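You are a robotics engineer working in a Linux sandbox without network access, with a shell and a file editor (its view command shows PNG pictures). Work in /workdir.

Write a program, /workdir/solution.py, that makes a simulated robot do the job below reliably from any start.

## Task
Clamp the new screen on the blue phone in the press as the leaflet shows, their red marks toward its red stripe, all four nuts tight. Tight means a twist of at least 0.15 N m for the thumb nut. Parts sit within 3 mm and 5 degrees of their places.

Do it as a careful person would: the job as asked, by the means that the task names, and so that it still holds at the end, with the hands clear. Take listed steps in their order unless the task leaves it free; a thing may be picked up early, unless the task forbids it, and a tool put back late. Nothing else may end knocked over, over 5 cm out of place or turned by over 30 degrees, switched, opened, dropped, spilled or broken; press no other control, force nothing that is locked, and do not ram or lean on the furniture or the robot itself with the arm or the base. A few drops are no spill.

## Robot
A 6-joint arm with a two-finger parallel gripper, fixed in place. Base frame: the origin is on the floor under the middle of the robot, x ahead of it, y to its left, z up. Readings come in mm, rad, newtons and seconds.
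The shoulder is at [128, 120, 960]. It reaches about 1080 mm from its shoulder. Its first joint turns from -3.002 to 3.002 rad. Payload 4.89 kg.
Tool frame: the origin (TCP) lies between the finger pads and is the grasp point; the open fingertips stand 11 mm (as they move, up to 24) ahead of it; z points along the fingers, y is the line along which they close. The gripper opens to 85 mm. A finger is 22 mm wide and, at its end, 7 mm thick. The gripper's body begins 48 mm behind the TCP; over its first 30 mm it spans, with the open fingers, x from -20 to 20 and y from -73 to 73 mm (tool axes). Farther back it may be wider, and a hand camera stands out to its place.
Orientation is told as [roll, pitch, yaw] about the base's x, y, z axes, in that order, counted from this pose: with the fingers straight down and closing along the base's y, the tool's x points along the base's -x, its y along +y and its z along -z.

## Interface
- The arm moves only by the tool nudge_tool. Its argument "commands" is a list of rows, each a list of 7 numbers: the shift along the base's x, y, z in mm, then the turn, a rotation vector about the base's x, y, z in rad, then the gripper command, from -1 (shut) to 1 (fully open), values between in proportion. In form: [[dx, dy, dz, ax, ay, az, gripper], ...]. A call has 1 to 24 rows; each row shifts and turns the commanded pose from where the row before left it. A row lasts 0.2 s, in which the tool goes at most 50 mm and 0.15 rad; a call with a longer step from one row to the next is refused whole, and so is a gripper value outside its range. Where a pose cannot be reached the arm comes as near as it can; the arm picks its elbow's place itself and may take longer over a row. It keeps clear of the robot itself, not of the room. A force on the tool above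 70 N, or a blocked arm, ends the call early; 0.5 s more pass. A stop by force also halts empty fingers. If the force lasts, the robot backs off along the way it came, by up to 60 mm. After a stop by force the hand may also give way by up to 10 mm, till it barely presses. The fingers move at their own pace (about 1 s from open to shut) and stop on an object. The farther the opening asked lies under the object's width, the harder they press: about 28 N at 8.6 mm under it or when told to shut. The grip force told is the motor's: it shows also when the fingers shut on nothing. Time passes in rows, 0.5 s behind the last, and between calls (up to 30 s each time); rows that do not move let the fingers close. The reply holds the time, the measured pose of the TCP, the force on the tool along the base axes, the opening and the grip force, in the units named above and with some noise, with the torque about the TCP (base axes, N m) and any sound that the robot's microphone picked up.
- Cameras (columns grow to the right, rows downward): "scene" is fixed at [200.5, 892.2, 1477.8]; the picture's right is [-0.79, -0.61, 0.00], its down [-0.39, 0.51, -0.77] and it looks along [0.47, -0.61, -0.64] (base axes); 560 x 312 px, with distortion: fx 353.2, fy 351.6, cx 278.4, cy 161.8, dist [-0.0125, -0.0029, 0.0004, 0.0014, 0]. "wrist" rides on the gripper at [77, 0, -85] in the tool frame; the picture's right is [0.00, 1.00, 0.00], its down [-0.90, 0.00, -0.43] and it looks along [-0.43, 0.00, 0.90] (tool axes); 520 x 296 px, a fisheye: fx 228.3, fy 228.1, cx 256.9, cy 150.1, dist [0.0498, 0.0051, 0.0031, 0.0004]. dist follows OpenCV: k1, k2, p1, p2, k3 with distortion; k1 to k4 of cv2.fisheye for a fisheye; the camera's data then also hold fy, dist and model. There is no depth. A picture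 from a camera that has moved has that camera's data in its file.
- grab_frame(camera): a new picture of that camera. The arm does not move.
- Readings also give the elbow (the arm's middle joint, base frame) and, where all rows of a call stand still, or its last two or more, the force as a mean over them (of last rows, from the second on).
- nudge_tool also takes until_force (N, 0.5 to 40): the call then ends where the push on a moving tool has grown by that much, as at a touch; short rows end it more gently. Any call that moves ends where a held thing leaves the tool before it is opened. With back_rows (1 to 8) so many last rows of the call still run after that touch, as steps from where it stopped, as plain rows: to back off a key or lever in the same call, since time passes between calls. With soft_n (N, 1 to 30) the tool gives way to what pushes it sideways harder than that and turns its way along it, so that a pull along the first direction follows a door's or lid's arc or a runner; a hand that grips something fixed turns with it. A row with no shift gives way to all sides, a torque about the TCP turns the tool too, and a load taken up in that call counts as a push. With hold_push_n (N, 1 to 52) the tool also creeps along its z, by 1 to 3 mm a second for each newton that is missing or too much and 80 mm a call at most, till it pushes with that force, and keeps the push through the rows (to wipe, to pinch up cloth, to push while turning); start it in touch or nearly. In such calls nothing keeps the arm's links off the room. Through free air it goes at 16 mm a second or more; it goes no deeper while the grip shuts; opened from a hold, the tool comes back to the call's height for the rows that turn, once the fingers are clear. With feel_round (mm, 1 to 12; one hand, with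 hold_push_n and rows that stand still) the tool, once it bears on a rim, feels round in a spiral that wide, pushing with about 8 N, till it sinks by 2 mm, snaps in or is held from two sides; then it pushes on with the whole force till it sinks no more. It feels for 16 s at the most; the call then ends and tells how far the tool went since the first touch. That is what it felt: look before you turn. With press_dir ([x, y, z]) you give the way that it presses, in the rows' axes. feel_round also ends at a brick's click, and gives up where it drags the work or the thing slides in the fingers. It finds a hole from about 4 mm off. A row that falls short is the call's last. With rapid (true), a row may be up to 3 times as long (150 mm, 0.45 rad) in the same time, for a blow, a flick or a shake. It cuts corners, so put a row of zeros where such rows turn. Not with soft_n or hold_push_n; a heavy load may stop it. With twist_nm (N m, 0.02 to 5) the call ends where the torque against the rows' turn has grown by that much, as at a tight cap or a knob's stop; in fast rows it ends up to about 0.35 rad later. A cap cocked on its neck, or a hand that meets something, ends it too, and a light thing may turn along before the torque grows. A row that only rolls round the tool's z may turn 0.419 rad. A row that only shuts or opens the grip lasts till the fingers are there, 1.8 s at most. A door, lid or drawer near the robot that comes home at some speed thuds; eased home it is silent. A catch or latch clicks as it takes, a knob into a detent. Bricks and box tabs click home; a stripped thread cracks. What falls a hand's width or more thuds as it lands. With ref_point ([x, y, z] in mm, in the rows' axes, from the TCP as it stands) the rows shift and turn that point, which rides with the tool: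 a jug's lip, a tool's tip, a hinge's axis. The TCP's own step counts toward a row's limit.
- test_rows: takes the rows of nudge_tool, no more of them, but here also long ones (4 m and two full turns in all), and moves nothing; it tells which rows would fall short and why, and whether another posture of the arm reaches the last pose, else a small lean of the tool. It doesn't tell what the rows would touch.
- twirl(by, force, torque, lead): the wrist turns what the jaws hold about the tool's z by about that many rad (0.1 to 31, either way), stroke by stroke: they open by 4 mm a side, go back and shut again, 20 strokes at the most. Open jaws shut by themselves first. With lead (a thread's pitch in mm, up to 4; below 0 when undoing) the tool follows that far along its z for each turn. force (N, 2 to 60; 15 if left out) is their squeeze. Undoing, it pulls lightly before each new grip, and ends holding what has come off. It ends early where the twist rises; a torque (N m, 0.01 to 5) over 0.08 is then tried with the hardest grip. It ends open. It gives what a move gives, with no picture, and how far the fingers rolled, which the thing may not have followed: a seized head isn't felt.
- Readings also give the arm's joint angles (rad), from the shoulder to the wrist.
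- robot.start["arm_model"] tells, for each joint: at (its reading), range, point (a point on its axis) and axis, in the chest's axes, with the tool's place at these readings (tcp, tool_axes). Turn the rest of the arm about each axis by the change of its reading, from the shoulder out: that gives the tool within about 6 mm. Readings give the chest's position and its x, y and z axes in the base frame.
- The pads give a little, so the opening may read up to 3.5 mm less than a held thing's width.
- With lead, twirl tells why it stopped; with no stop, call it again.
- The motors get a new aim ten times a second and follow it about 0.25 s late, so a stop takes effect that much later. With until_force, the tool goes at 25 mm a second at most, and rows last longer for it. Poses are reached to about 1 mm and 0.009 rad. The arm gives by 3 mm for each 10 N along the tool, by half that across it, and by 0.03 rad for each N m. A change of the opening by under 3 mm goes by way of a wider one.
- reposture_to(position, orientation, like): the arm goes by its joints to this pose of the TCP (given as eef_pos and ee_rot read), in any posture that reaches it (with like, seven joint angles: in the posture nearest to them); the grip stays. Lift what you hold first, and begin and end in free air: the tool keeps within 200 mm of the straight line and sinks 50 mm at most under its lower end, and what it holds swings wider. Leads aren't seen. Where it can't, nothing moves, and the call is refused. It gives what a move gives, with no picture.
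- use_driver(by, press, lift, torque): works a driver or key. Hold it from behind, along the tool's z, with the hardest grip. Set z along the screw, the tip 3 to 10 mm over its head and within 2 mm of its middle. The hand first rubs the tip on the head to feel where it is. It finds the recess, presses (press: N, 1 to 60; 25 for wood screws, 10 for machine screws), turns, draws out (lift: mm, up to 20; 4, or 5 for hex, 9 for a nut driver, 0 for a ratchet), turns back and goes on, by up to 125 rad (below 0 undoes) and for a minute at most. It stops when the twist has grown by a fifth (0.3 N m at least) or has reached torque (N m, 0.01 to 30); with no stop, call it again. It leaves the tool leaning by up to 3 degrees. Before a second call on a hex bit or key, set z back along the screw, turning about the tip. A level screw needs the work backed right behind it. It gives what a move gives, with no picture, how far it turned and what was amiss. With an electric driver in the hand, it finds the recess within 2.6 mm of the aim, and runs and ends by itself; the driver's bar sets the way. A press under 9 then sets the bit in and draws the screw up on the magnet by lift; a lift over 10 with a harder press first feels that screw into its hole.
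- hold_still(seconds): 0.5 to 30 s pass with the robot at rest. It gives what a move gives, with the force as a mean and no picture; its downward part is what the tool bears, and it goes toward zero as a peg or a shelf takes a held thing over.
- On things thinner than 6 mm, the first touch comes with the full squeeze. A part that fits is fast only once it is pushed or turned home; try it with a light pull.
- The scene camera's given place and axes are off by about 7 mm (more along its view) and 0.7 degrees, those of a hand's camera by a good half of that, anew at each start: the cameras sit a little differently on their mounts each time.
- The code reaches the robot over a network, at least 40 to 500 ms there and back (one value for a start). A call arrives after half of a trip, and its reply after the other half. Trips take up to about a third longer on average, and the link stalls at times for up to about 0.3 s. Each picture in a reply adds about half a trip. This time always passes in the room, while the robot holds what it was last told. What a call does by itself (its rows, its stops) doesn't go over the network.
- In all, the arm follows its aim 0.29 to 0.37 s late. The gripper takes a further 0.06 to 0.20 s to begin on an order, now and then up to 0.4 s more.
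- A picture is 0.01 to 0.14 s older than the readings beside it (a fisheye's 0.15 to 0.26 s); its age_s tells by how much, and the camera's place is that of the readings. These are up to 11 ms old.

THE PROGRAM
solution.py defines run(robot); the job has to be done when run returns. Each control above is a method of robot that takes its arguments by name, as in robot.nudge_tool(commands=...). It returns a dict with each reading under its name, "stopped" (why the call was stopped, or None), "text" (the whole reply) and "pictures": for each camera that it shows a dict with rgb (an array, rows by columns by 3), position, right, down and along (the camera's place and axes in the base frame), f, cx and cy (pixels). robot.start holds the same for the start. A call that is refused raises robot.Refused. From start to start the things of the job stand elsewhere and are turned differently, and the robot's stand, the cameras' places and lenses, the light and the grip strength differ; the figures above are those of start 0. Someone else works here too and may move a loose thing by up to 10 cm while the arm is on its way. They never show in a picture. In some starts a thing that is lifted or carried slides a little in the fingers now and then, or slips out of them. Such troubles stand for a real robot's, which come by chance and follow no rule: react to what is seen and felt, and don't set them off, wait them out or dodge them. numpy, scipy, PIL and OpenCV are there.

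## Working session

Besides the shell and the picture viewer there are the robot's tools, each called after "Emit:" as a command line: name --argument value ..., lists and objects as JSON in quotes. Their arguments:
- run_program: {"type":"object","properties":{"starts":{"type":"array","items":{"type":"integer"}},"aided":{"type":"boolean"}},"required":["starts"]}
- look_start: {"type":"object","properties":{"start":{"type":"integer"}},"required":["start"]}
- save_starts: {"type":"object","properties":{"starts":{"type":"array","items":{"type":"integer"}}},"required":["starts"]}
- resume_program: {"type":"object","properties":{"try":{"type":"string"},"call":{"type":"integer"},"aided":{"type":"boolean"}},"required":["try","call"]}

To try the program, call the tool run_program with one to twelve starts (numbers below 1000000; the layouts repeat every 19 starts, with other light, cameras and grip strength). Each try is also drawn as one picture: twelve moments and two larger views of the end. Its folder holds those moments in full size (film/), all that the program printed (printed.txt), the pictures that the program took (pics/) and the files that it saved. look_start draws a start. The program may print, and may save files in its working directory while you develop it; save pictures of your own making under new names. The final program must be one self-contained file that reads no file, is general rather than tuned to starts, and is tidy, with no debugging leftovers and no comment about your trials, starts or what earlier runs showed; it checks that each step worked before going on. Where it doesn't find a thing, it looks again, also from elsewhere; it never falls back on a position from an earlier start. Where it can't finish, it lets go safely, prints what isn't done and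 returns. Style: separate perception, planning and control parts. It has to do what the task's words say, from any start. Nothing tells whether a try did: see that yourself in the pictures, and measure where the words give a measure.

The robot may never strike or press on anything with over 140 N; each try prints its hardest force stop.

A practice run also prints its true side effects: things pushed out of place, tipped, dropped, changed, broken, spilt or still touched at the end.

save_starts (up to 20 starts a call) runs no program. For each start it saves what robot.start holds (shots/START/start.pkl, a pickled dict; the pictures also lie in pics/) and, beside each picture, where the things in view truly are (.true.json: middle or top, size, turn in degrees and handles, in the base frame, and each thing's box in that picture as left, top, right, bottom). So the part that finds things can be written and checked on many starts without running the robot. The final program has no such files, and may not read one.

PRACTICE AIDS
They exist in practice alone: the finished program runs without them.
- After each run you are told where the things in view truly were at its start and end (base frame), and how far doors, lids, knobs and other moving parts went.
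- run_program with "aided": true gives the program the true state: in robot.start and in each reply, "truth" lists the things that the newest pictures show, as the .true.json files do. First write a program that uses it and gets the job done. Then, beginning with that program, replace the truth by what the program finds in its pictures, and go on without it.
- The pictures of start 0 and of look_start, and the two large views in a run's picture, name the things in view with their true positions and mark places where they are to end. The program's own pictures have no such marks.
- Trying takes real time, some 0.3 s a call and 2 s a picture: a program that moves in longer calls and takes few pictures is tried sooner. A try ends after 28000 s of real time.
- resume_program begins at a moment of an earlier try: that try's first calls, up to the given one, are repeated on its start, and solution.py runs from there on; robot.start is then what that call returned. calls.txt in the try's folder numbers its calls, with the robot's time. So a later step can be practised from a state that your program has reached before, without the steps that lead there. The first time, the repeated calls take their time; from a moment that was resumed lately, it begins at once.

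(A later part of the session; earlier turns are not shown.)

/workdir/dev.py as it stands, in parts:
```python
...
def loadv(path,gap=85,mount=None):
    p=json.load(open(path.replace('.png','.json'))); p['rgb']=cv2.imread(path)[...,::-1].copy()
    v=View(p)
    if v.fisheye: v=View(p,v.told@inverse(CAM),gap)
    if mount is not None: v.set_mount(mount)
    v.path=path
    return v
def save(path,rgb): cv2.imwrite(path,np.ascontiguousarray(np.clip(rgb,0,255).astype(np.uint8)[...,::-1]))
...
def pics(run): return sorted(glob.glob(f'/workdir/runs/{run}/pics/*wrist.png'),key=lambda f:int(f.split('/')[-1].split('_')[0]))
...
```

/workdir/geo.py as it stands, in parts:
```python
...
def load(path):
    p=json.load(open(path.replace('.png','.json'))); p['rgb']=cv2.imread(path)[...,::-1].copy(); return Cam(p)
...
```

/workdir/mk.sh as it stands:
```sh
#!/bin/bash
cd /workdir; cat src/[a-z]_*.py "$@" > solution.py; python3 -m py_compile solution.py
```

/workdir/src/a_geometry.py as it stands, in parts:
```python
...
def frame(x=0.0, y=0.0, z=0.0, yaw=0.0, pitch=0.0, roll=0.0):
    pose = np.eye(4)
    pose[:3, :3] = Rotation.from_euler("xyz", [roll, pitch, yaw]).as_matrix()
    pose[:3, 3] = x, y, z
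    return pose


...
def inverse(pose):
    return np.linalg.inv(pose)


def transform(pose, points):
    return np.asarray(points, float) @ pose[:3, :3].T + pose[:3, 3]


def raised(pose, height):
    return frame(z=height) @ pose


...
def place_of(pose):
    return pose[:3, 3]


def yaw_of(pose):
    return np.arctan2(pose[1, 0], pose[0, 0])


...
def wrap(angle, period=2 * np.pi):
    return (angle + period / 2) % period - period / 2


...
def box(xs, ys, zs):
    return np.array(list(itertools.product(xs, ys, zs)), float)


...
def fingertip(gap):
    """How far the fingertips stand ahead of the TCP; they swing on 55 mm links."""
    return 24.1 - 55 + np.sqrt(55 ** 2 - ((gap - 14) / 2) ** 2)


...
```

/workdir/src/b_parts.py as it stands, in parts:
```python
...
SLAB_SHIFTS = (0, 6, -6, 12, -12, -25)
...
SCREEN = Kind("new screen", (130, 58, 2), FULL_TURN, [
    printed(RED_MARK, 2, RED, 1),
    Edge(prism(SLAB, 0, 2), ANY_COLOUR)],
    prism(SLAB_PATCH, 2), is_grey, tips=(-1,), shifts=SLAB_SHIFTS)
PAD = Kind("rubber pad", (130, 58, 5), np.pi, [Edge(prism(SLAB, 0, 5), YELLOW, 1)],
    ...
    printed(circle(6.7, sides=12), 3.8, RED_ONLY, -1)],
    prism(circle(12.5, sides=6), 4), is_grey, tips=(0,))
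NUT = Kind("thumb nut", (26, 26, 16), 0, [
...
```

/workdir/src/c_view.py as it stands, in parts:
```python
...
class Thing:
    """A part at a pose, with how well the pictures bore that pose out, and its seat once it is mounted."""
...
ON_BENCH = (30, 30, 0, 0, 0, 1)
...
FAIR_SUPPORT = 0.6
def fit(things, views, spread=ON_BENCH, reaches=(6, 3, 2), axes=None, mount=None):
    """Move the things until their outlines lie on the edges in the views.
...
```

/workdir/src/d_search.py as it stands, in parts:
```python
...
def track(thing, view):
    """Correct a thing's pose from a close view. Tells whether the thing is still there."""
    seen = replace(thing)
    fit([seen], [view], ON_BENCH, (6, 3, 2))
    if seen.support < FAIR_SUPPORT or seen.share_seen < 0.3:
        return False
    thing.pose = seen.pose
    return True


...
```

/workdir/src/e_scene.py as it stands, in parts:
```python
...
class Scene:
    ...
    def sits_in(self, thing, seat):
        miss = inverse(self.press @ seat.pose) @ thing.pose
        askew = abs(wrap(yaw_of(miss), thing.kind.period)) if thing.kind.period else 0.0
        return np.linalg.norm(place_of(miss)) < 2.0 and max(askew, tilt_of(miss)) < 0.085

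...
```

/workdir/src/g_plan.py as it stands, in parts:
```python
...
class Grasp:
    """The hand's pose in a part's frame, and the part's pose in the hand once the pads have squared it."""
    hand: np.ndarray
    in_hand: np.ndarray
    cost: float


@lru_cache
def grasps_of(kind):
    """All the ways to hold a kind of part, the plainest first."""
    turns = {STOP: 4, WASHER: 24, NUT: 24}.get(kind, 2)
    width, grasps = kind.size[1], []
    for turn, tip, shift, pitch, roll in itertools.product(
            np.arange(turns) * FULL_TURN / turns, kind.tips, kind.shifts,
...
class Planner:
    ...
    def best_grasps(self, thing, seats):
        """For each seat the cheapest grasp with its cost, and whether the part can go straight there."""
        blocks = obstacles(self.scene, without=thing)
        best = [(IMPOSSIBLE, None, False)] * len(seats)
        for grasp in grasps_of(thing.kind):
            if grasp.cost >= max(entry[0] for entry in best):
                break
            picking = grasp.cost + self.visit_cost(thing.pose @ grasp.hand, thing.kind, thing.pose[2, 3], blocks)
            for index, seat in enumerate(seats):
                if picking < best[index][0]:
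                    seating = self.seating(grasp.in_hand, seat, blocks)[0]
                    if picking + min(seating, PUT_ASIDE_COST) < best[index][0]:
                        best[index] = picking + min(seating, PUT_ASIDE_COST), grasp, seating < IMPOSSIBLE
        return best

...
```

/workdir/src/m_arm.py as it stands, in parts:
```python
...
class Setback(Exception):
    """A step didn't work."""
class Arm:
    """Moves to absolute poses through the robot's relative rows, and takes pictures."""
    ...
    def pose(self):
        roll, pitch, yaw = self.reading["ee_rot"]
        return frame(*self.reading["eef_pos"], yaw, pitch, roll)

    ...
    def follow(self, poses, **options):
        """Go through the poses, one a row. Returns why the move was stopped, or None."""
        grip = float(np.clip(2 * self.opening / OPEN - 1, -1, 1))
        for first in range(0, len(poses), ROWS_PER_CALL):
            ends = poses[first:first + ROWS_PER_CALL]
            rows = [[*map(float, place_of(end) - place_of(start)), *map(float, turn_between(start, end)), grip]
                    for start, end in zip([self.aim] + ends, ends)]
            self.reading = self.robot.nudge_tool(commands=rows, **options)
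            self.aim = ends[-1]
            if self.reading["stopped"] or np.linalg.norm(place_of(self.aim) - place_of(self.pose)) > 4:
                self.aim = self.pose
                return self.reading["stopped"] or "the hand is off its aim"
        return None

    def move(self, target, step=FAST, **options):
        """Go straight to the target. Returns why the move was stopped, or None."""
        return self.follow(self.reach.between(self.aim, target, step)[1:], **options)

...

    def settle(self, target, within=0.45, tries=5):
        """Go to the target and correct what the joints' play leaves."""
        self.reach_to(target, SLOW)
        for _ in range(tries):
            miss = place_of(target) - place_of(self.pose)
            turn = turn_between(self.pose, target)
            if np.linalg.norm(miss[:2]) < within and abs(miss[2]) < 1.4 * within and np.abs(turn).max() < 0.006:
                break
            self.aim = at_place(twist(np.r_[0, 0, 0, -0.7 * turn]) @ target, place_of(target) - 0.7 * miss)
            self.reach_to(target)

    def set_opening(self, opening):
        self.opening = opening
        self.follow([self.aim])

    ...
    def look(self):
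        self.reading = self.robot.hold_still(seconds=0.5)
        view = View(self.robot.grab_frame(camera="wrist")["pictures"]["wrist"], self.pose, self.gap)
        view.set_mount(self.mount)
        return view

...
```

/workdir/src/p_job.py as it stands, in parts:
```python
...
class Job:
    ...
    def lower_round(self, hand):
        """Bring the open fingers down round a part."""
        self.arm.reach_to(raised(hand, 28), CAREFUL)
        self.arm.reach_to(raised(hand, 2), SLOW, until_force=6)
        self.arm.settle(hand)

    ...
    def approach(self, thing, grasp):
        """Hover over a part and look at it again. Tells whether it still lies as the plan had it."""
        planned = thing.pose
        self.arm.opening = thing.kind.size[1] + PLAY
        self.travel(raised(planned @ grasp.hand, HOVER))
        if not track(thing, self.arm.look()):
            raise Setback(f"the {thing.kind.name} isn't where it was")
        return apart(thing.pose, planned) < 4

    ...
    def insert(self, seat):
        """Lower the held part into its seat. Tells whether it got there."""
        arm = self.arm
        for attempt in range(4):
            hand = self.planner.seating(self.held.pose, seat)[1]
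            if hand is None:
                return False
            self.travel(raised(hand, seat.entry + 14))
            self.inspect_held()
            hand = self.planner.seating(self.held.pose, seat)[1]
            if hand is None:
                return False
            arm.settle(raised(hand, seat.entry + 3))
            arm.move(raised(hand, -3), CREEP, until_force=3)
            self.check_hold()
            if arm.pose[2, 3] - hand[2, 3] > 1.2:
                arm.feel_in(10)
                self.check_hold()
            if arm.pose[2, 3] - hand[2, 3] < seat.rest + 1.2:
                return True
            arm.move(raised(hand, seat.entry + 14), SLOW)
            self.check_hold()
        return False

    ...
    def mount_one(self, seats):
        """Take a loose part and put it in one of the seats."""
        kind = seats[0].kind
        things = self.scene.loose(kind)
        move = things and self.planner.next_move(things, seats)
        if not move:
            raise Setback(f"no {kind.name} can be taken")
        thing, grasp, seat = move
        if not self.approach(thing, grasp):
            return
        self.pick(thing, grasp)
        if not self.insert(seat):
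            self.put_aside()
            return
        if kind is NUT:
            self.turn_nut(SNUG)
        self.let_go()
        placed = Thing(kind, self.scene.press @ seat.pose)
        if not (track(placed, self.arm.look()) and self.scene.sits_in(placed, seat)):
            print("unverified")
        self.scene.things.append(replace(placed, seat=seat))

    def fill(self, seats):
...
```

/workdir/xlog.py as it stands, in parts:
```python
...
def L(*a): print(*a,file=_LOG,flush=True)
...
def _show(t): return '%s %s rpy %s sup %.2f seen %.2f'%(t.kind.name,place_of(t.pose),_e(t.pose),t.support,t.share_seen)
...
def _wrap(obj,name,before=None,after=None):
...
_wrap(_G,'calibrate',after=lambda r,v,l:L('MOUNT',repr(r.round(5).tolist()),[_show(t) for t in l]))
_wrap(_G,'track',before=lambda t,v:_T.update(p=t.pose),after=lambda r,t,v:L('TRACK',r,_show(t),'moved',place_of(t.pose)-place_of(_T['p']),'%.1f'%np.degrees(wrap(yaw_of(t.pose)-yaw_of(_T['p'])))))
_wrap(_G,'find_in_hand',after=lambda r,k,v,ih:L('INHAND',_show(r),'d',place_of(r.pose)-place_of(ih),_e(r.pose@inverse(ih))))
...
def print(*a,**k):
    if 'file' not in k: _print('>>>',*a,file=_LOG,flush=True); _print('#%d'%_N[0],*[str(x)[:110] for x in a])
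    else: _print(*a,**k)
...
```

```bash
cd /workdir && grep -v '^   #' runs/011_start38/log.txt | grep -v SETTLE | tail -32 | cut -c1-220; tail -42 runs/011_start38/log.txt | cut -c1-230
```

```text
   thumb nut [594.91 374.87 740.14] rpy [0. 0. 0.] sup 0.87 seen 1.00 
PLAN ('corner stop [599.41 140.64 740.14] rpy [  0.     0.   -10.82] sup 0.89 seen 1.00', 'grasp', array([-6.  ,  0.  , 26.77]), array([0., 0., 0.]), 'cost 0', 'seat', array([-66.4, -30.4,   0. ]))
TRACK True corner stop [599.31 140.74 740.14] rpy [  0.    0.  -11.7] sup 0.89 seen 1.00 moved [-0.1  0.1  0. ] -0.9
INHAND corner stop [  6.29  -0.62 -27.87] rpy [-0.   -0.51  0.38] sup 1.00 seen 0.53 d [ 0.29 -0.62 -1.1 ] [-0.   -0.51  0.38]
INSERT True corner stop miss [ 0.13 -0.38 -0.9 ] [ 0.46 -0.63 -0.37]
TRACK True corner stop [650.95 373.86 752.14] rpy [ 0.    0.   -0.93] sup 0.00 seen 0.00 moved [-0.26 -0.24  0.  ] -1.0
PLAN ('corner stop [659.5  220.93 740.14] rpy [  0.     0.   104.82] sup 0.94 seen 1.00', 'grasp', array([-6.  ,  0.  , 26.77]), array([  0.,   0., 180.]), 'cost 0', 'seat', array([66.4, 30.4,  0. ]))
TRACK True corner stop [659.44 220.82 740.14] rpy [  0.     0.   104.86] sup 0.94 seen 1.00 moved [-0.06 -0.11  0.  ] 0.0
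INHAND corner stop [ -6.21  -0.14 -26.93] rpy [   0.      0.43 -179.87] sup 0.97 seen 0.62 d [-0.21 -0.14 -0.16] [-0.   -0.43  0.13]
INSERT True corner stop miss [-0.58  0.03 -0.68] [-0.4   0.55  0.59]
TRACK True corner stop [783.9  434.88 752.14] rpy [   0.      0.   -179.31] sup 0.00 seen 0.00 moved [-0.06 -0.15  0.  ] 0.6
PLAN ('corner stop [570.39 458.97 740.14] rpy [0.   0.   4.86] sup 0.97 seen 1.00', 'grasp', array([-0.  , -6.  , 26.77]), array([  0.,   0., -90.]), 'cost 0', 'seat', array([ 66.4, -30.4,   0. ]))
TRACK True corner stop [570.28 459.63 740.14] rpy [0.   0.   6.15] sup 0.97 seen 1.00 moved [-0.1   0.67  0.  ] 1.3
INHAND corner stop [ -6.6   -0.04 -27.48] rpy [-1.63  0.   90.08] sup 0.99 seen 0.60 d [-0.6  -0.04 -0.7 ] [-0.   -1.63  0.08]
INSERT True corner stop miss [ 0.72 -0.41 -0.67] [-0.43  0.69 -0.13]
TRACK True corner stop [784.18 374.62 752.14] rpy [ 0.    0.   89.84] sup 0.00 seen 0.00 moved [0.16 0.39 0.  ] -0.2
PLAN ('corner stop [877.87 146.8  740.14] rpy [0.   0.   1.52] sup 0.96 seen 1.00', 'grasp', array([ -0.  , -11.35,  28.64]), array([  0., -13.,  90.]), 'cost 13', 'seat', array([-66.4,  30.4,   0. ]))
TRACK True corner stop [877.37 147.16 740.14] rpy [0.   0.   0.42] sup 0.96 seen 1.00 moved [-0.5   0.36  0.  ] -1.1
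INHAND corner stop [  6.54  -0.37 -31.45] rpy [-13.28   0.   -89.54] sup 0.90 seen 0.56 d [ 1.93 -0.37 -1.  ] [0.   0.28 0.46]
INSERT True corner stop miss [ 0.16  1.14 -0.95] [0.01 0.01 0.19]
TRACK True corner stop [650.96 434.69 752.14] rpy [  0.     0.   -90.47] sup 0.00 seen 0.00 moved [-0.2  -0.22  0.  ] -0.5
PLAN ('blue phone [629.79 541.78 752.14] rpy [ 0.    0.   -1.42] sup 1.00 seen 1.00', 'grasp', array([ 0.  ,  0.  , 21.01]), array([0., 0., 0.]), 'cost 0', 'seat', array([0., 0., 0.]))
TRACK True blue phone [629.85 542.15 752.14] rpy [ 0.    0.   -1.45] sup 1.00 seen 1.00 moved [0.06 0.37 0.  ] -0.0
INHAND blue phone [ -0.23   0.02 -20.92] rpy [-0.    0.24 -0.3 ] sup 0.97 seen 0.96 d [-0.23  0.02  0.09] [-0.    0.24 -0.3 ]
INSERT True blue phone miss [-0.49 -0.39  0.94] [-0.11 -0.39  0.05]
TRACK True blue phone [717.74 403.97 752.14] rpy [0.   0.   0.16] sup 0.00 seen 0.00 moved [ 0.15 -0.6   0.  ] 0.1
PLAN ('new screen [632.05 633.78 752.14] rpy [ 0.    0.   -1.37] sup 0.91 seen 1.00', 'grasp', array([ 0.  ,  0.  , 18.51]), array([0., 0., 0.]), 'cost 0', 'seat', array([0., 0., 8.]))
TRACK True new screen [632.5  634.12 752.14] rpy [ 0.   0.  -1.5] sup 0.91 seen 1.00 moved [0.45 0.33 0.  ] -0.1
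>>> Looking again: the new screen isn't in the fingers
>>> Stopped: the hand is off its aim
>>> Not done: mounting a new screen, mounting a rubber pad, mounting a pressure plate, mounting a clamp bar, mounting a clamp bar, mounting a washer, mounting a washer, mounting a washer, mounting a washer, mounting a th
CPU 58.671918975000004
   #190 nudge1  t 288.5 [717.8, 403.2, 794.4] [-0.11 -0.57  0.4 ] F [-0.1, 0.3, -0.9] [-0.02, 0.02, -0.02] gap 57.9 16.5  
   #191 nudge1  t 289.5 [717.8, 405.0, 795.4] [-0.11  0.    0.4 ] F [-0.1, -1.0, -1.8] [-0.01, 0.03, 0.01] gap 57.9 16.3  
   #192 nudge1  t 290.4 [718.6, 403.9, 795.1] [ 0.29 -0.4   0.4 ] F [-0.4, -0.5, -0.1] [0.02, 0.0, 0.03] gap 57.9 16.3  
   #193 nudge1  t 291.4 [717.1, 405.5, 794.8] [-0.11  0.    0.4 ] F [-0.1, -0.3, -0.1] [-0.01, 0.01, -0.02] gap 57.9 16.6  
   #194 nudge1  t 292.3 [717.1, 405.5, 794.7] [-0.11  0.    0.4 ] F [-0.3, -1.2, -0.5] [-0.02, 0.04, -0.01] gap 57.9 16.7  
   #195 nudge13 {'until_force': 3} t 295.6 [717.1, 404.2, 774.0] [-0.11 -0.63  0.4 ] F [0.4, 0.9, 0.0] [-0.04, 0.05, 0.0] gap 57.9 16.7 STOP stopped in row 13: the force on the tool changed by as much as was asked; the commanded p
INSERT True blue phone miss [-0.49 -0.39  0.94] [-0.11 -0.39  0.05]
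   #196 nudge1  t 297.1 [717.1, 404.2, 774.0] [-0.11 -0.63  0.4 ] F [0.11, 0.28, -0.36] [0.04, 0.02, -0.01] gap 67.6 0.2  
   #197 nudge4  t 298.7 [716.9, 404.3, 793.6] [-0.11 -0.63  0.4 ] F [0.2, 0.6, 0.2] [0.0, 0.03, 0.02] gap 67.6 0.0  
   #198 nudge2  t 299.8 [716.8, 402.6, 818.3] [-0.11 -0.63  0.4 ] F [0.4, 0.3, -0.3] [0.04, 0.0, -0.01] gap 67.6 0.1  
   #200 pic wrist
TRACK True blue phone [717.74 403.97 752.14] rpy [0.   0.   0.16] sup 0.00 seen 0.00 moved [ 0.15 -0.6   0.  ] 0.1
PLAN ('new screen [632.05 633.78 752.14] rpy [ 0.    0.   -1.37] sup 0.91 seen 1.00', 'grasp', array([ 0.  ,  0.  , 18.51]), array([0., 0., 0.]), 'cost 0', 'seat', array([0., 0., 8.]))
   #201 nudge7  t 303.7 [632.7, 635.8, 815.9] [ 0.    0.29 -1.49] F [-0.4, -0.3, -0.7] [-0.04, -0.02, 0.0] gap 67.6 0.1  
   #203 pic wrist
TRACK True new screen [632.5  634.12 752.14] rpy [ 0.   0.  -1.5] sup 0.91 seen 1.00 moved [0.45 0.33 0.  ] -0.1
   #204 nudge1  t 306.1 [633.2, 636.8, 799.7] [ 0.23  0.29 -1.55] F [0.3, -0.5, 0.5] [0.04, 0.0, 0.03] gap 67.6 0.0  
   #205 nudge5 {'until_force': 6} t 307.9 [632.9, 635.0, 772.1] [ 0.23  0.29 -1.55] F [0.3, -0.9, 0.3] [-0.01, 0.01, -0.04] gap 67.6 0.0  
SETTLE [632.5  634.12 770.65] [ 0.   0.  -1.5]
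   #206 nudge1  t 308.9 [632.8, 634.8, 770.4] [ 0.23  0.29 -1.55] F [-0.2, -0.3, 0.0] [-0.01, 0.0, 0.03] gap 67.6 0.2  
   #207 nudge1  t 309.8 [632.7, 634.9, 770.6] [-0.17  0.   -1.49] F [-0.7, 0.5, -0.7] [-0.02, 0.05, 0.02] gap 67.6 0.1  
   #208 nudge1  t 310.8 [632.6, 635.0, 770.6] [-0.17  0.   -1.49] F [0.0, 0.3, 0.6] [0.01, -0.03, 0.0] gap 67.6 0.0  
   #209 nudge1  t 311.7 [631.9, 634.4, 770.4] [-0.17  0.   -1.49] F [0.4, 0.1, 0.5] [0.04, 0.0, 0.02] gap 67.6 0.1  
   #210 nudge1  t 312.7 [632.5, 633.6, 770.7] [ 0.17  0.29 -1.49] F [0.7, 0.4, -0.2] [-0.04, 0.01, -0.05] gap 67.6 0.0  
   #211 nudge1  t 313.7 [632.6, 633.5, 771.0] [ 0.17 -0.4  -1.49] F [0.9, 0.2, -0.9] [0.02, -0.02, 0.03] gap 67.6 0.0  
   #212 nudge1  t 315.3 [633.5, 633.5, 774.5] [ 0.29 -0.17 -1.49] F [-0.04, -1.26, 3.85] [0.1, 0.02, -0.02] gap 50.6 2.6  
>>> Looking again: the new screen isn't in the fingers
   #213 nudge2  t 316.6 [632.3, 634.0, 777.9] [ 0.23 -0.11 -1.49] F [0.6, 0.7, 0.1] [0.0, 0.0, 0.0] gap 52.4 0.1 STOP stopped in row 2: the held thing left the tool; the commanded pose is now the measured one 
   #214 nudge6  t 318.6 [612.2, 634.5, 883.1] [ 0.23 -0.11 -1.49] F [0.2, -0.2, -0.3] [-0.01, 0.0, 0.01] gap 49.6 0.0  
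   #215 nudge1  t 320.1 [612.3, 634.5, 883.1] [ 0.23 -0.11 -1.49] F [-0.01, 0.16, -0.05] [0.05, -0.01, 0.03] gap 84.9 0.1  
   #216 nudge2  t 321.3 [616.6, 633.8, 942.7] [0.   0.23 0.  ] F [0.3, 0.4, 0.2] [0.02, -0.01, 0.0] gap 84.9 0.2  
   #218 pic wrist
   #219 nudge4  t 325.2 [726.6, 574.3, 941.8] [0.   0.11 0.  ] F [0.0, -0.8, -0.2] [-0.01, -0.01, 0.05] gap 84.9 0.3  
   #221 pic wrist
   #222 nudge5  t 328.6 [724.9, 404.8, 944.4] [0.11 0.11 0.  ] F [-0.8, 0.2, -0.2] [0.03, -0.03, -0.01] gap 84.9 0.0  
   #224 pic wrist
   #225 nudge4  t 332.5 [606.3, 445.6, 942.8] [0.   0.23 0.  ] F [0.4, -1.3, 0.4] [0.02, -0.02, 0.03] gap 84.9 0.1  
   #227 pic wrist
   #228 nudge5  t 335.9 [605.7, 268.8, 943.9] [0.11 0.11 0.  ] F [-1.2, 0.7, 0.1] [-0.02, 0.0, -0.01] gap 84.9 0.1  
>>> Stopped: the hand is off its aim
>>> Not done: mounting a new screen, mounting a rubber pad, mounting a pressure plate, mounting a clamp bar, mounting a clamp bar, mounting a washer, mounting a washer, mounting a washer, mounting a washer, mounting a thumb nut, m
CPU 58.671918975000004
```

```bash
cd /workdir && cat x3.py; grep -n "down\|shut\|held\|touch\|feel\|seen" runs/008_start0/printed.txt | cut -c1-200 | sed -n 20,62p; ls runs/011_start38/pics | tail -12
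```

```text
def run(robot):
    a=Arm(robot); a.mount=MOUNT0
    a.move(frame(650,250,950))
    stops=[(frame(659.9,220.6,740,r(104.6)),180),(frame(570.65,459.3,740,r(5.8)),-90),(frame(599.9,140.6,740,r(-10.5)),90),(frame(877,146.7,740,r(.3)),0)]
    for part,yaw in stops:
        sx,sy={0:(-1,-1),90:(1,-1),180:(1,1),-90:(-1,1)}[yaw]
        goal=PR@frame(sx*PEG[0],sy*PEG[1],0,r(yaw))@frame(6,6,0)
        grasp=frame(*((-6,0) if yaw in(0,180) else (0,-6)),fingertip(26)+3,r(-yaw))
        ih=centred(xpick(a,part,grasp,26))
        if yaw==0: a.move(frame(780,147,850))
        xplace(a,STOP,goal,ih,10,26)
    z=0
    for kind,part,tilt,below in ((PHONE,frame(630.6,541.6,752,r(-1.45)),0,-1.5),(SCREEN,frame(632.6,633.6,752,r(-1.45)),0,1),(PAD,frame(784.4,537.7,752,r(-1.45)),r(-8),0),(PLATE,frame(786.7,629.7,752,r(-1.45)),r(-18),0)):
        print('=====',kind.name)
        t=fingertip(58); low=t*np.cos(tilt)+11*abs(np.sin(tilt))
        grasp=frame(t*np.sin(tilt),0,low-below,0,tilt)
        ih=centred(xpick(a,part,grasp,58))
        xsee(a,kind,ih)
        xplace(a,kind,PR@frame(z=z),ih,max(19-z,3),58)
        z+=kind.size[2]
    for part,sx in ((frame(783.85,216.5,740,r(-96.8)),1),(frame(831.3,244.55,740,r(-92.55)),-1)):
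        print('===== bar')
        ih=centred(xpick(a,part,frame(0,0,fingertip(20)+2),20))
        xsee(a,BAR,ih)
        xplace(a,BAR,PR@frame(sx*30,0,23,r(-90)),ih,19,20)
    S=[(30,48),(-30,-48),(30,-48),(-30,48)]
    for y,s in zip((295.3,249.3,203.25,157.3),S):
        print('===== washer')
        ih=centred(xpick(a,frame(723.03,y,752),frame(0,0,fingertip(18)),18))
        xsee(a,WASHER,ih)
        xplace(a,WASHER,PR@frame(*s,32),ih,10,18,push=8)
    a.opening=85; a.move(frame(718,404,850)); a.look()
    for p,s in zip(((603,281),),S):
        print('===== nut')
        ih=centred(xpick(a,frame(*p,740),frame(0,0,fingertip(26)+5),26))
        xsee(a,NUT,ih)
        xplace(a,NUT,PR@frame(*s,36),ih,6,26,push=8,release=False)
        for k in range(3):
            a.reading=robot.twirl(by=20,lead=1.0,torque=0.2); log(a,'twirl'); print(a.reading['text'][:600],a.reading['joint angles']); a.aim=a.pose
            a.look()
25:  seen blue phone [ -0.53  -0.46 -20.47] yaw -0.72 tilt 4.15 sup 0.12 seen 0.52
27:touch 3.5 t 177.2 [718.9, 404.6, 776.0] [-0.003, 0.004, -0.002] F [0.8, -0.8, 0.7] [0.04, 0.03, -0.02] gap 0.0 20.9 stopped in row 12: the force on the tool changed by as much as was asked; the com
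28:feel 3.3 t 194.7 [717.6, 406.8, 775.8] [-0.007, -0.002, 0.021] F [-0.11, -0.57, 7.97] [-0.07, 0.13, 0.01] gap 0.0 21.1  {'the tool went since the first touch': [-1.4, 2.3, 0.0], 'stops so far': '1,
30:down t 212.9 [633.0, 633.2, 770.5] [-0.004, -0.003, -0.023] F [0.2, -0.2, 0.5] [0.01, -0.04, -0.01] gap 70.5 0.1  {'stops so far': '1, the hardest at 70 N'}
31:shut t 215.0 [633.0, 633.1, 770.7] [-0.004, -0.005, -0.023] F [-0.08, -0.19, 0.14] [0.03, 0.03, -0.02] gap 58.1 27.1  {'stops so far': '1, the hardest at 70 N'}
32:held t 218.9 [634.4, 634.6, 849.5] [-0.005, -0.005, -0.023] F [0.15, -0.01, -0.29] [0.01, -0.01, 0.02] gap 58.1 27.6  {'stops so far': '1, the hardest at 70 N'}
33:  expected new screen [ -0.46   0.   -18.5 ] yaw -0.13 tilt 0.29 sup 0.00 seen 0.00 
34:  seen new screen [ -0.06  -0.57 -18.82] yaw 0.03 tilt 0.39 sup 1.00 seen 0.88
36:touch 8.5 t 227.1 [719.1, 403.7, 787.0] [-0.009, -0.004, 0.0] F [-0.5, 1.0, -0.3] [0.02, 0.0, -0.02] gap 58.1 27.2 stopped in row 6: the force on the tool changed by as much as was asked; the comma
37:feel -7.1 t 234.7 [719.8, 404.8, 771.4] [0.0, 0.0, -0.037] F [-0.98, -0.73, 6.57] [0.04, 0.04, 0.05] gap 58.1 27.3 stopped in row 4: it sank and bears again, or is held from two sides; the commande
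39:down t 249.6 [781.9, 538.1, 773.1] [-0.003, -0.138, -0.03] F [0.8, -0.1, 0.3] [0.0, -0.01, 0.0] gap 70.3 0.1  {'stops so far': '1, the hardest at 70 N'}
40:shut t 251.6 [781.8, 538.1, 773.3] [-0.002, -0.138, -0.03] F [-0.12, 0.07, 0.15] [0.01, 0.01, 0.0] gap 57.7 27.1  {'stops so far': '1, the hardest at 70 N'}
41:held t 255.6 [780.9, 537.8, 849.8] [-0.003, -0.138, -0.03] F [0.0, 0.1, -0.6] [0.01, 0.0, 0.01] gap 57.7 27.5  {'stops so far': '1, the hardest at 70 N'}
42:  expected yellow rubber pad [ -0.42   0.   -21.25] yaw 0.30 tilt 7.91 sup 0.00 seen 0.00 
43:  seen yellow rubber pad [  0.08  -0.68 -21.56] yaw 0.16 tilt 7.89 sup 1.00 seen 0.84
45:touch 6.4 t 263.1 [715.7, 404.2, 789.5] [-0.002, -0.136, 0.0] F [0.8, -0.6, -0.8] [-0.02, 0.0, -0.01] gap 57.7 27.7 stopped in row 6: the force on the tool changed by as much as was asked; the comm
46:feel -7.8 t 270.4 [716.7, 404.7, 775.3] [0.003, -0.141, -0.003] F [-2.15, -0.2, 5.85] [-0.04, -0.03, -0.01] gap 57.7 28.0 stopped in row 4: it sank and bears again, or is held from two sides; the c
48:down t 283.6 [780.9, 629.5, 774.0] [0.0, -0.319, -0.023] F [-0.5, 0.0, 0.5] [0.02, -0.03, 0.0] gap 70.6 0.1  {'stops so far': '1, the hardest at 70 N'}
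49:shut t 285.7 [780.7, 629.6, 774.3] [0.002, -0.319, -0.024] F [0.21, -0.1, 1.29] [0.01, 0.04, -0.01] gap 58.0 27.8  {'stops so far': '1, the hardest at 70 N'}
50:held t 289.6 [780.4, 631.2, 850.7] [0.002, -0.318, -0.025] F [-0.17, -0.15, -1.88] [0.01, 0.01, -0.01] gap 58.0 27.6  {'stops so far': '1, the hardest at 70 N'}
51:  expected pressure plate [ -1.4    0.   -22.71] yaw -0.14 tilt 18.28 sup 0.00 seen 0.00 
52:  seen pressure plate [ -0.96  -0.64 -23.13] yaw -0.30 tilt 18.34 sup 0.92 seen 0.83
54:touch -3.4 t 298.5 [711.9, 404.5, 785.6] [0.0, -0.316, -0.003] F [0.5, -0.3, -2.4] [0.01, -0.01, 0.01] gap 58.0 27.2  {'stops so far': '1, the hardest at 70 N'}
56:down t 312.1 [784.2, 216.7, 766.1] [0.002, 0.005, -1.691] F [0.1, 0.7, 0.3] [0.01, 0.01, -0.02] gap 32.5 0.1  {'stops so far': '1, the hardest at 70 N'}
57:shut t 313.6 [784.2, 216.7, 766.1] [0.002, 0.005, -1.691] F [-0.02, -0.17, -0.14] [-0.01, -0.04, 0.0] gap 20.2 28.5  {'stops so far': '1, the hardest at 70 N'}
58:held t 317.5 [784.3, 216.2, 849.5] [-0.002, 0.0, -1.691] F [0.13, -0.21, -0.6] [-0.01, 0.0, 0.02] gap 20.2 27.9  {'stops so far': '1, the hardest at 70 N'}
59:  expected clamp bar [  0.37   0.   -26.1 ] yaw 0.09 tilt 0.31 sup 0.00 seen 0.00 
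60:  seen clamp bar [  0.33   0.52 -25.53] yaw -0.01 tilt 0.24 sup 0.93 seen 0.74
62:touch -3.5 t 325.3 [747.7, 404.5, 797.6] [0.004, 0.005, -1.573] F [0.0, 0.1, 0.5] [0.01, 0.03, -0.03] gap 20.2 27.6  {'stops so far': '1, the hardest at 70 N'}
64:down t 341.3 [830.9, 244.7, 768.5] [0.017, 0.005, -1.616] F [-22.3, -4.0, 18.8] [0.47, -2.81, -0.08] gap 32.7 4.1  {'stops so far': '1, the hardest at 70 N'}
65:shut t 342.8 [831.4, 245.1, 770.5] [0.017, 0.005, -1.616] F [-21.15, -2.82, 21.37] [0.39, -2.94, 0.01] gap 20.0 27.5  {'stops so far': '1, the hardest at 70 N'}
66:held t 346.8 [832.9, 244.5, 841.8] [-0.066, -0.012, -1.616] F [0.29, 0.18, -0.11] [-0.02, -0.02, 0.01] gap 0.1 20.4  {'stops so far': '1, the hardest at 70 N'}
67:  expected clamp bar [  0.27   0.   -28.5 ] yaw 0.04 tilt 1.02 sup 0.00 seen 0.00 
68:  seen clamp bar [ -0.13  -2.18 -28.5 ] yaw -4.27 tilt 4.10 sup 0.25 seen 0.49
70:touch -2.9 t 356.4 [686.9, 404.4, 800.6] [0.022, 0.002, -1.566] F [-0.3, 0.1, 0.5] [-0.01, -0.03, 0.02] gap 0.1 20.8  {'stops so far': '1, the hardest at 70 N'}
72:down t 374.6 [723.1, 295.3, 775.2] [0.003, 0.0, 0.0] F [-0.4, 0.7, 0.0] [0.0, -0.02, -0.01] gap 29.8 0.1  {'stops so far': '1, the hardest at 70 N'}
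73:shut t 375.9 [723.0, 295.3, 775.2] [0.003, 0.0, 0.0] F [0.14, -0.15, 0.28] [0.0, 0.05, 0.0] gap 18.0 27.8  {'stops so far': '1, the hardest at 70 N'}
74:held t 379.9 [721.8, 294.8, 848.9] [0.003, 0.0, 0.0] F [-0.05, 0.03, 0.14] [0.02, 0.02, -0.03] gap 18.0 27.9  {'stops so far': '1, the hardest at 70 N'}
75:  expected nylon washer [ -0.07   0.   -23.2 ] yaw 0.00 tilt 0.17 sup 0.00 seen 0.00 
76:  seen nylon washer [  0.36  -0.99 -23.16] yaw -0.00 tilt 0.40 sup 0.36 seen 0.66
78:touch 5.0 t 386.9 [748.0, 452.3, 812.2] [0.003, 0.0, 0.0] F [-0.3, 1.0, -0.4] [0.04, 0.0, -0.02] gap 18.0 27.6 stopped in row 6: the force on the tool changed by as much as was asked; the commanded
79:feel -8.2 t 405.4 [747.0, 453.3, 799.0] [-0.017, -0.018, 0.003] F [0.16, 0.88, 6.84] [0.11, -0.06, -0.07] gap 18.0 27.7  {'the tool went since the first touch': [-1.0, 0.7, -0.6], 'stops so far': '
81:down t 422.3 [723.0, 248.9, 776.3] [-0.001, -0.003, -0.004] F [-0.3, -0.4, -0.2] [0.01, 0.01, 0.0] gap 30.4 0.0  {'stops so far': '1, the hardest at 70 N'}
230_wrist.json
230_wrist.png
233_wrist.json
233_wrist.png
250_wrist.json
250_wrist.png
253_wrist.json
253_wrist.png
256_wrist.json
256_wrist.png
259_wrist.json
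259_wrist.png
```

```bash
cd /workdir && export OMP_NUM_THREADS=1 OPENBLAS_NUM_THREADS=1; python3 - <<'E'
from dev import *
P=pics('011_start38'); print([p.split('/')[-1][:3] for p in P])
m=np.array([0.72927, -0.78944, 1.18844, -0.00062, -0.00593, -0.00715])
ims=[cv2.resize(loadv(p,mount=m).rgb,None,fx=1.7,fy=1.7,interpolation=cv2.INTER_CUBIC)[::-1,::-1] for p in (P[-5],P[-4])]
save('v/a.png',np.hstack(ims))
E
```

```text
['000', '004', '008', '011', '015', '019', '022', '026', '029', '033', '037', '040', '044', '048', '051', '055', '058', '062', '066', '069', '073', '077', '089', '104', '108', '122', '133', '137', '152', '166', '171', '186', '199', '202', '217', '230', '233', '250', '253', '256', '259']
```

View /workdir/v/a.png

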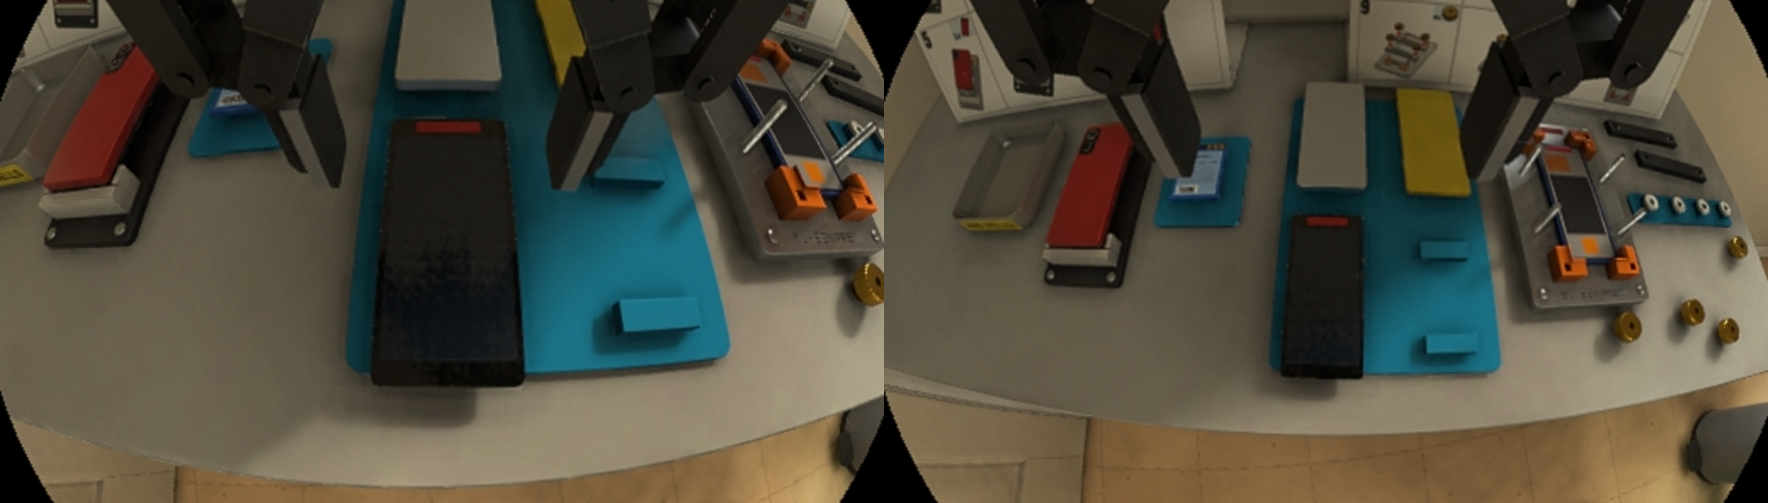

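```bash
cd /workdir && python3 - <<'E'
p='/workdir/src/m_arm.py'; s=open(p).read()
s=s.replace('''            if self.reading["stopped"] or np.linalg.norm(place_of(self.aim) - place_of(self.pose)) > 4:
                self.aim = self.pose
                return self.reading["stopped"] or "the hand is off its aim"
        return None
''','''            if self.reading["stopped"] or np.linalg.norm(place_of(self.aim) - place_of(self.pose)) > 3:
                self.aim = self.pose
            if self.reading["stopped"]:
                return self.reading["stopped"]
        return None
''')
open(p,'w').write(s)
E
cat > x5.py <<'E'
def _run(robot):
    robot.start['arm_model']=ARM
    a=Arm(robot); a.mount=np.array([0.72927, -0.78944, 1.18844, -0.00062, -0.00593, -0.00715]); a.opening=67
    t=Thing(SCREEN,frame(632.5,634.1,752.14,np.radians(-1.5)))
    for tip,op in ((-1,0),(-1,49),(0.3,0),(0.3,49),(0.3,55),(-1,55),(-2,49),(-3.5,49),(1,0),(1,55)):
        h=t.pose@frame(z=fingertip(58)+tip)
        a.move(raised(h,45)); track(t,a.look()); h=t.pose@frame(z=fingertip(58)+tip)
        a.move(raised(h,10)); a.settle(h); z0=a.pose[2,3]-h[2,3]; y0=a.pose[1,3]-h[1,3]
        a.set_opening(op); r=a.reading
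        print(tip,op,'dz %.1f dy %.1f -> dz %.1f gap %.1f f %.1f'%(z0,y0,a.pose[2,3]-h[2,3],a.gap,r['finger_force']),r.get('mean force'))
        a.set_opening(67)
E
python3 - <<'E'
import pickle
st=pickle.load(open('/workdir/shots/0/start.pkl','rb'))
open('/workdir/xarm.py','w').write('ARM=%r\n'%st['arm_model'])
E
./mk.sh xlog.py xarm.py x5.py
```

```text
(no output)
```

Emit:
resume_program --try "011_start38" --call 202

```text
start 38: the program ran to its end; ended at 417 s after 107 calls; force stops 0; side effects: none; picture: runs/012_start38/film.png
truly, at the start (base frame, mm): blue phone middle [630.0, 542.0, 756.0], turned -91.0 degrees; new screen middle [633.0, 634.0, 753.0], turned -91.0 degrees; yellow rubber pad middle [784.0, 538.0, 754.0], turned -91.0 degrees; pressure plate middle [786.0, 630.0, 756.0], turned -91.0 degrees; clamp bar middle [784.0, 217.0, 744.0], turned -97.0 degrees; clamp bar middle [831.0, 245.0, 744.0], turned -93.0 degrees; corner stop middle [571.0, 460.0, 749.0], turned 6.0 degrees; nylon washer middle [723.0, 296.0, 754.0], turned -90.0 degrees; corner stop middle [878.0, 147.0, 749.0], turned 0.0 degrees; nylon washer middle [723.0, 250.0, 754.0], turned -90.0 degrees; corner stop middle [660.0, 221.0, 749.0], turned 105.0 degrees; nylon washer middle [723.0, 204.0, 754.0], turned -90.0 degrees; corner stop middle [600.0, 141.0, 749.0], turned -10.0 degrees; nylon washer middle [723.0, 158.0, 754.0], turned -90.0 degrees; thumb nut middle [603.0, 282.0, 748.0], turned -27.0 degrees; thumb nut middle [595.0, 375.0, 748.0], turned -81.0 degrees
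truly, at the end (base frame, mm): blue phone middle [630.0, 542.0, 756.0], turned -91.0 degrees; new screen middle [635.0, 644.0, 753.0], turned -91.0 degrees; yellow rubber pad middle [784.0, 538.0, 754.0], turned -91.0 degrees; pressure plate middle [787.0, 630.0, 756.0], turned -91.0 degrees; clamp bar middle [784.0, 217.0, 744.0], turned -97.0 degrees; clamp bar middle [831.0, 245.0, 744.0], turned -93.0 degrees; corner stop middle [785.0, 375.0, 761.0], turned 90.0 degrees; nylon washer middle [723.0, 296.0, 754.0], turned -90.0 degrees; corner stop middle [648.0, 427.0, 766.0], turned -93.0 degrees; nylon washer middle [723.0, 250.0, 754.0], turned -90.0 degrees; nylon washer middle [723.0, 204.0, 754.0], turned -90.0 degrees; corner stop middle [652.0, 375.0, 761.0], turned 1.0 degrees; nylon washer middle [723.0, 158.0, 754.0], turned -90.0 degrees; thumb nut middle [603.0, 282.0, 748.0], turned -27.0 degrees; thumb nut middle [595.0, 375.0, 748.0], turned -81.0 degrees; thumb nut middle [579.0, 229.0, 748.0], turned 159.0 degrees
#11 -1 0 dz 0.3 dy -0.4 -> dz 0.4 gap 57.9 f 21.0 [-0.13, 0.03, 0.02]
#21 -1 49 dz -0.4 dy 0.1 -> dz -0.2 gap 57.7 f 16.8 [0.03, -0.01, 0.12]
#30 0.3 0 dz 0.1 dy -0.0 -> dz 6.1 gap 0.0 f 11.1 [-0.49, -3.34, 8.0]
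#42 0.3 49 dz 0.7 dy 0.9 -> dz 1.0 gap 49.3 f 0.7 [0.1, 0.97, 0.5]
#54 0.3 55 dz -1.3 dy -0.1 -> dz -0.7 gap 54.8 f 0.6 [-0.12, 0.31, 0.5]
#66 -1 55 dz 0.7 dy 0.1 -> dz 0.7 gap 55.2 f 0.4 [0.06, 0.25, 0.02]
#74 -2 49 dz -0.2 dy -0.0 -> dz 2.5 gap 50.3 f 2.2 [-0.13, 2.19, 1.91]
#86 -3.5 49 dz -0.0 dy 0.2 -> dz 2.9 gap 50.7 f 3.6 [0.16, 3.55, 3.0]
#98 1 0 dz 0.8 dy 0.5 -> dz 7.6 gap 29.0 f 20.5 [-1.08, 0.48, 6.26]
#106 1 55 dz -0.5 dy -0.2 -> dz -0.3 gap 55.0 f 0.2 [-0.07, 0.5, 0.11]
```

```bash
cd /workdir && grep -n "TRACK\|>>>" -B1 runs/012_start38/log.txt | cut -c1-190; ls runs/012_start38/pics | tail -22
```

```text
2-   #3 pic wrist
3:TRACK True new screen [632.28 633.98 752.14] rpy [ 0.    0.   -1.49] sup 0.00 seen 0.00 moved [-0.22 -0.12  0.  ] 0.0
--
12-   #11 nudge1  t 314.2 [631.9, 633.6, 771.0] [-0.11  0.17 -1.49] F [-0.13, 0.03, 0.02] [0.04, 0.02, -0.01] gap 57.9 21.0  
13:>>> -1 0 dz 0.3 dy -0.4 -> dz 0.4 gap 57.9 f 21.0 [-0.13, 0.03, 0.02]
--
16-   #15 pic wrist
17:TRACK True new screen [632.17 633.48 752.14] rpy [ 0.    0.   -1.42] sup 0.00 seen 0.00 moved [-0.11 -0.5   0.  ] 0.1
--
24-   #21 nudge1  t 324.9 [632.0, 633.6, 770.4] [-0.11  0.23 -1.49] F [0.03, -0.01, 0.12] [0.02, -0.02, -0.01] gap 57.7 16.8  
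25:>>> -1 49 dz -0.4 dy 0.1 -> dz -0.2 gap 57.7 f 16.8 [0.03, -0.01, 0.12]
--
28-   #25 pic wrist
29:TRACK True new screen [632.43 633.55 752.14] rpy [ 0.    0.   -1.49] sup 0.00 seen 0.00 moved [0.25 0.07 0.  ] -0.1
--
35-   #30 nudge1  t 334.9 [633.1, 632.0, 778.0] [ 0.23 -0.29 -1.6 ] F [-0.49, -3.34, 8.0] [-0.13, 0.07, 0.07] gap 0.0 11.1  
36:>>> 0.3 0 dz 0.1 dy -0.0 -> dz 6.1 gap 0.0 f 11.1 [-0.49, -3.34, 8.0]
--
39-   #34 pic wrist
40:TRACK False new screen [632.43 633.55 752.14] rpy [ 0.    0.   -1.49] sup 0.00 seen 0.00 moved [0. 0. 0.] 0.0
--
49-   #42 nudge1  t 348.2 [632.0, 634.7, 772.9] [ 0.29 -0.29 -1.09] F [0.1, 0.97, 0.5] [0.04, 0.01, 0.0] gap 49.3 0.7  
50:>>> 0.3 49 dz 0.7 dy 0.9 -> dz 1.0 gap 49.3 f 0.7 [0.1, 0.97, 0.5]
--
53-   #46 pic wrist
54:TRACK False new screen [632.43 633.55 752.14] rpy [ 0.    0.   -1.49] sup 0.00 seen 0.00 moved [0. 0. 0.] 0.0
--
63-   #54 nudge1  t 360.4 [633.1, 633.9, 771.2] [-0.11  0.29 -1.6 ] F [-0.12, 0.31, 0.5] [0.06, -0.03, -0.03] gap 54.8 0.6  
64:>>> 0.3 55 dz -1.3 dy -0.1 -> dz -0.7 gap 54.8 f 0.6 [-0.12, 0.31, 0.5]
--
67-   #58 pic wrist
68:TRACK False new screen [632.43 633.55 752.14] rpy [ 0.    0.   -1.49] sup 0.00 seen 0.00 moved [0. 0. 0.] 0.0
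--
77-   #66 nudge1  t 372.7 [631.9, 633.6, 771.3] [-0.11 -0.4  -1.6 ] F [0.06, 0.25, 0.02] [0.04, -0.01, 0.0] gap 55.2 0.4  
78:>>> -1 55 dz 0.7 dy 0.1 -> dz 0.7 gap 55.2 f 0.4 [0.06, 0.25, 0.02]
--
81-   #70 pic wrist
82:TRACK False new screen [632.43 633.55 752.14] rpy [ 0.    0.   -1.49] sup 0.00 seen 0.00 moved [0. 0. 0.] 0.0
--
87-   #74 nudge1  t 381.1 [632.8, 635.2, 772.1] [ 0.4   0.17 -1.6 ] F [-0.13, 2.19, 1.91] [0.17, -0.01, 0.0] gap 50.3 2.2  
88:>>> -2 49 dz -0.2 dy -0.0 -> dz 2.5 gap 50.3 f 2.2 [-0.13, 2.19, 1.91]
--
91-   #78 pic wrist
92:TRACK False new screen [632.43 633.55 752.14] rpy [ 0.    0.   -1.49] sup 0.00 seen 0.00 moved [0. 0. 0.] 0.0
--
101-   #86 nudge1  t 393.8 [633.2, 635.9, 771.0] [ 0.63  0.   -1.49] F [0.16, 3.55, 3.0] [0.23, -0.03, 0.06] gap 50.7 3.6  
102:>>> -3.5 49 dz -0.0 dy 0.2 -> dz 2.9 gap 50.7 f 3.6 [0.16, 3.55, 3.0]
--
105-   #90 pic wrist
106:TRACK False new screen [632.43 633.55 752.14] rpy [ 0.    0.   -1.49] sup 0.00 seen 0.00 moved [0. 0. 0.] 0.0
--
115-   #98 nudge1  t 406.6 [633.3, 635.4, 780.2] [ 0.46 -0.4  -1.49] F [-1.08, 0.48, 6.26] [0.41, 0.0, -0.01] gap 29.0 20.5  
116:>>> 1 0 dz 0.8 dy 0.5 -> dz 7.6 gap 29.0 f 20.5 [-1.08, 0.48, 6.26]
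--
119-   #102 pic wrist
120:TRACK False new screen [632.43 633.55 752.14] rpy [ 0.    0.   -1.49] sup 0.00 seen 0.00 moved [0. 0. 0.] 0.0
--
125-   #106 nudge1  t 415.9 [632.8, 633.4, 772.3] [-0.29 -0.11 -1.6 ] F [-0.07, 0.5, 0.11] [0.0, 0.03, 0.02] gap 55.0 0.2  
126:>>> 1 55 dz -0.5 dy -0.2 -> dz -0.3 gap 55.0 f 0.2 [-0.07, 0.5, 0.11]
236_wrist.json
236_wrist.png
249_wrist.json
249_wrist.png
259_wrist.json
259_wrist.png
269_wrist.json
269_wrist.png
281_wrist.json
281_wrist.png
294_wrist.json
294_wrist.png
307_wrist.json
307_wrist.png
315_wrist.json
315_wrist.png
328_wrist.json
328_wrist.png
340_wrist.json
340_wrist.png
```

```bash
cd /workdir && python3 - <<'E'
def sub(p,a,b):
    p='/workdir/'+p; s=open(p).read(); assert a in s,(p,a); open(p,'w').write(s.replace(a,b))
sub('src/b_parts.py','is_grey, tips=(-1,), shifts=SLAB_SHIFTS)','is_grey, tips=(-3.5, 0), shifts=SLAB_SHIFTS)')
sub('src/b_parts.py','is_grey, tips=(0,))','is_grey, tips=(-1.5, 0))')
sub('src/d_search.py','''    """Correct a thing's pose from a close view. Tells whether the thing is still there."""
    seen = replace(thing)
    fit([seen], [view], ON_BENCH, (6, 3, 2))
    if seen.support < FAIR_SUPPORT or seen.share_seen < 0.3:
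        return False
    thing.pose = seen.pose
    return True
''','''    """The thing as a close view shows it, or None if it isn't there."""
    seen = replace(thing)
    fit([seen], [view], ON_BENCH, (6, 3, 2))
    return seen if seen.support > FAIR_SUPPORT and seen.share_seen > 0.3 else None
''')
sub('src/g_plan.py','''    hand: np.ndarray
    in_hand: np.ndarray
    cost: float
''','''    hand: np.ndarray
    in_hand: np.ndarray
    cost: float


def overhang(kind, in_hand):
    """How far the fingertips reach below a held part."""
    half = kind.size[1] / 2
    tips = box((-11, 11), (-half - 7, half + 7), (-fingertip(2 * half),))
    return -transform(inverse(in_hand), tips)[:, 2].min()
''')
sub('src/g_plan.py','''            picking = grasp.cost +''','''            if overhang(thing.kind, grasp.in_hand) > thing.pose[2, 3] - self.scene.bench + 0.1:
                continue
            picking = grasp.cost +''')
sub('src/p_job.py','''        if not track(thing, self.arm.look()):
            raise Setback(f"the {thing.kind.name} isn't where it was")
''','''        seen = track(thing, self.arm.look())
        if not seen:
            raise Setback(f"the {thing.kind.name} isn't where it was")
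        thing.pose = seen.pose
''')
sub('src/p_job.py','''< seat.rest + 1.2:''','''< max(seat.rest, overhang(seat.kind, self.held.pose)) + 1.2:''')
sub('src/p_job.py','''        placed = Thing(kind, self.scene.press @ seat.pose)
        if not (track(placed, self.arm.look()) and self.scene.sits_in(placed, seat)):
            print("unverified")
        self.scene.things.append(replace(placed, seat=seat))
''','''        placed = Thing(kind, self.scene.press @ seat.pose, seat=seat)
        seen = track(placed, self.arm.look())
        if not (seen and self.scene.sits_in(seen, seat)):
            print("unverified", kind.name)
        self.scene.things.append(placed)
''')
sub('src/p_job.py','self.arm.settle(hand)','self.arm.settle(hand, within=0.7)')
sub('src/m_arm.py','within=0.45, tries=5','within=0.45, tries=7')
sub('src/m_arm.py','abs(miss[2]) < 1.4 * within','abs(miss[2]) < 0.6')
sub('xlog.py',"""_wrap(_G,'track',before=lambda t,v:_T.update(p=t.pose),after=lambda r,t,v:L('TRACK',r,_show(t),'moved',place_of(t.pose)-place_of(_T['p']),'%.1f'%np.degrees(wrap(yaw_of(t.pose)-yaw_of(_T['p'])))))""",
"""_wrap(_G,'track',after=lambda r,t,v:L('VERIFY' if t.seat else 'TRACK',*((_show(r),'moved',place_of(r.pose)-place_of(t.pose),'%.1f'%np.degrees(wrap(yaw_of(r.pose)-yaw_of(t.pose)))) if r else ('FAILED',_show(t)))))""")
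E
./mk.sh xlog.py
```

```text
(no output)
```

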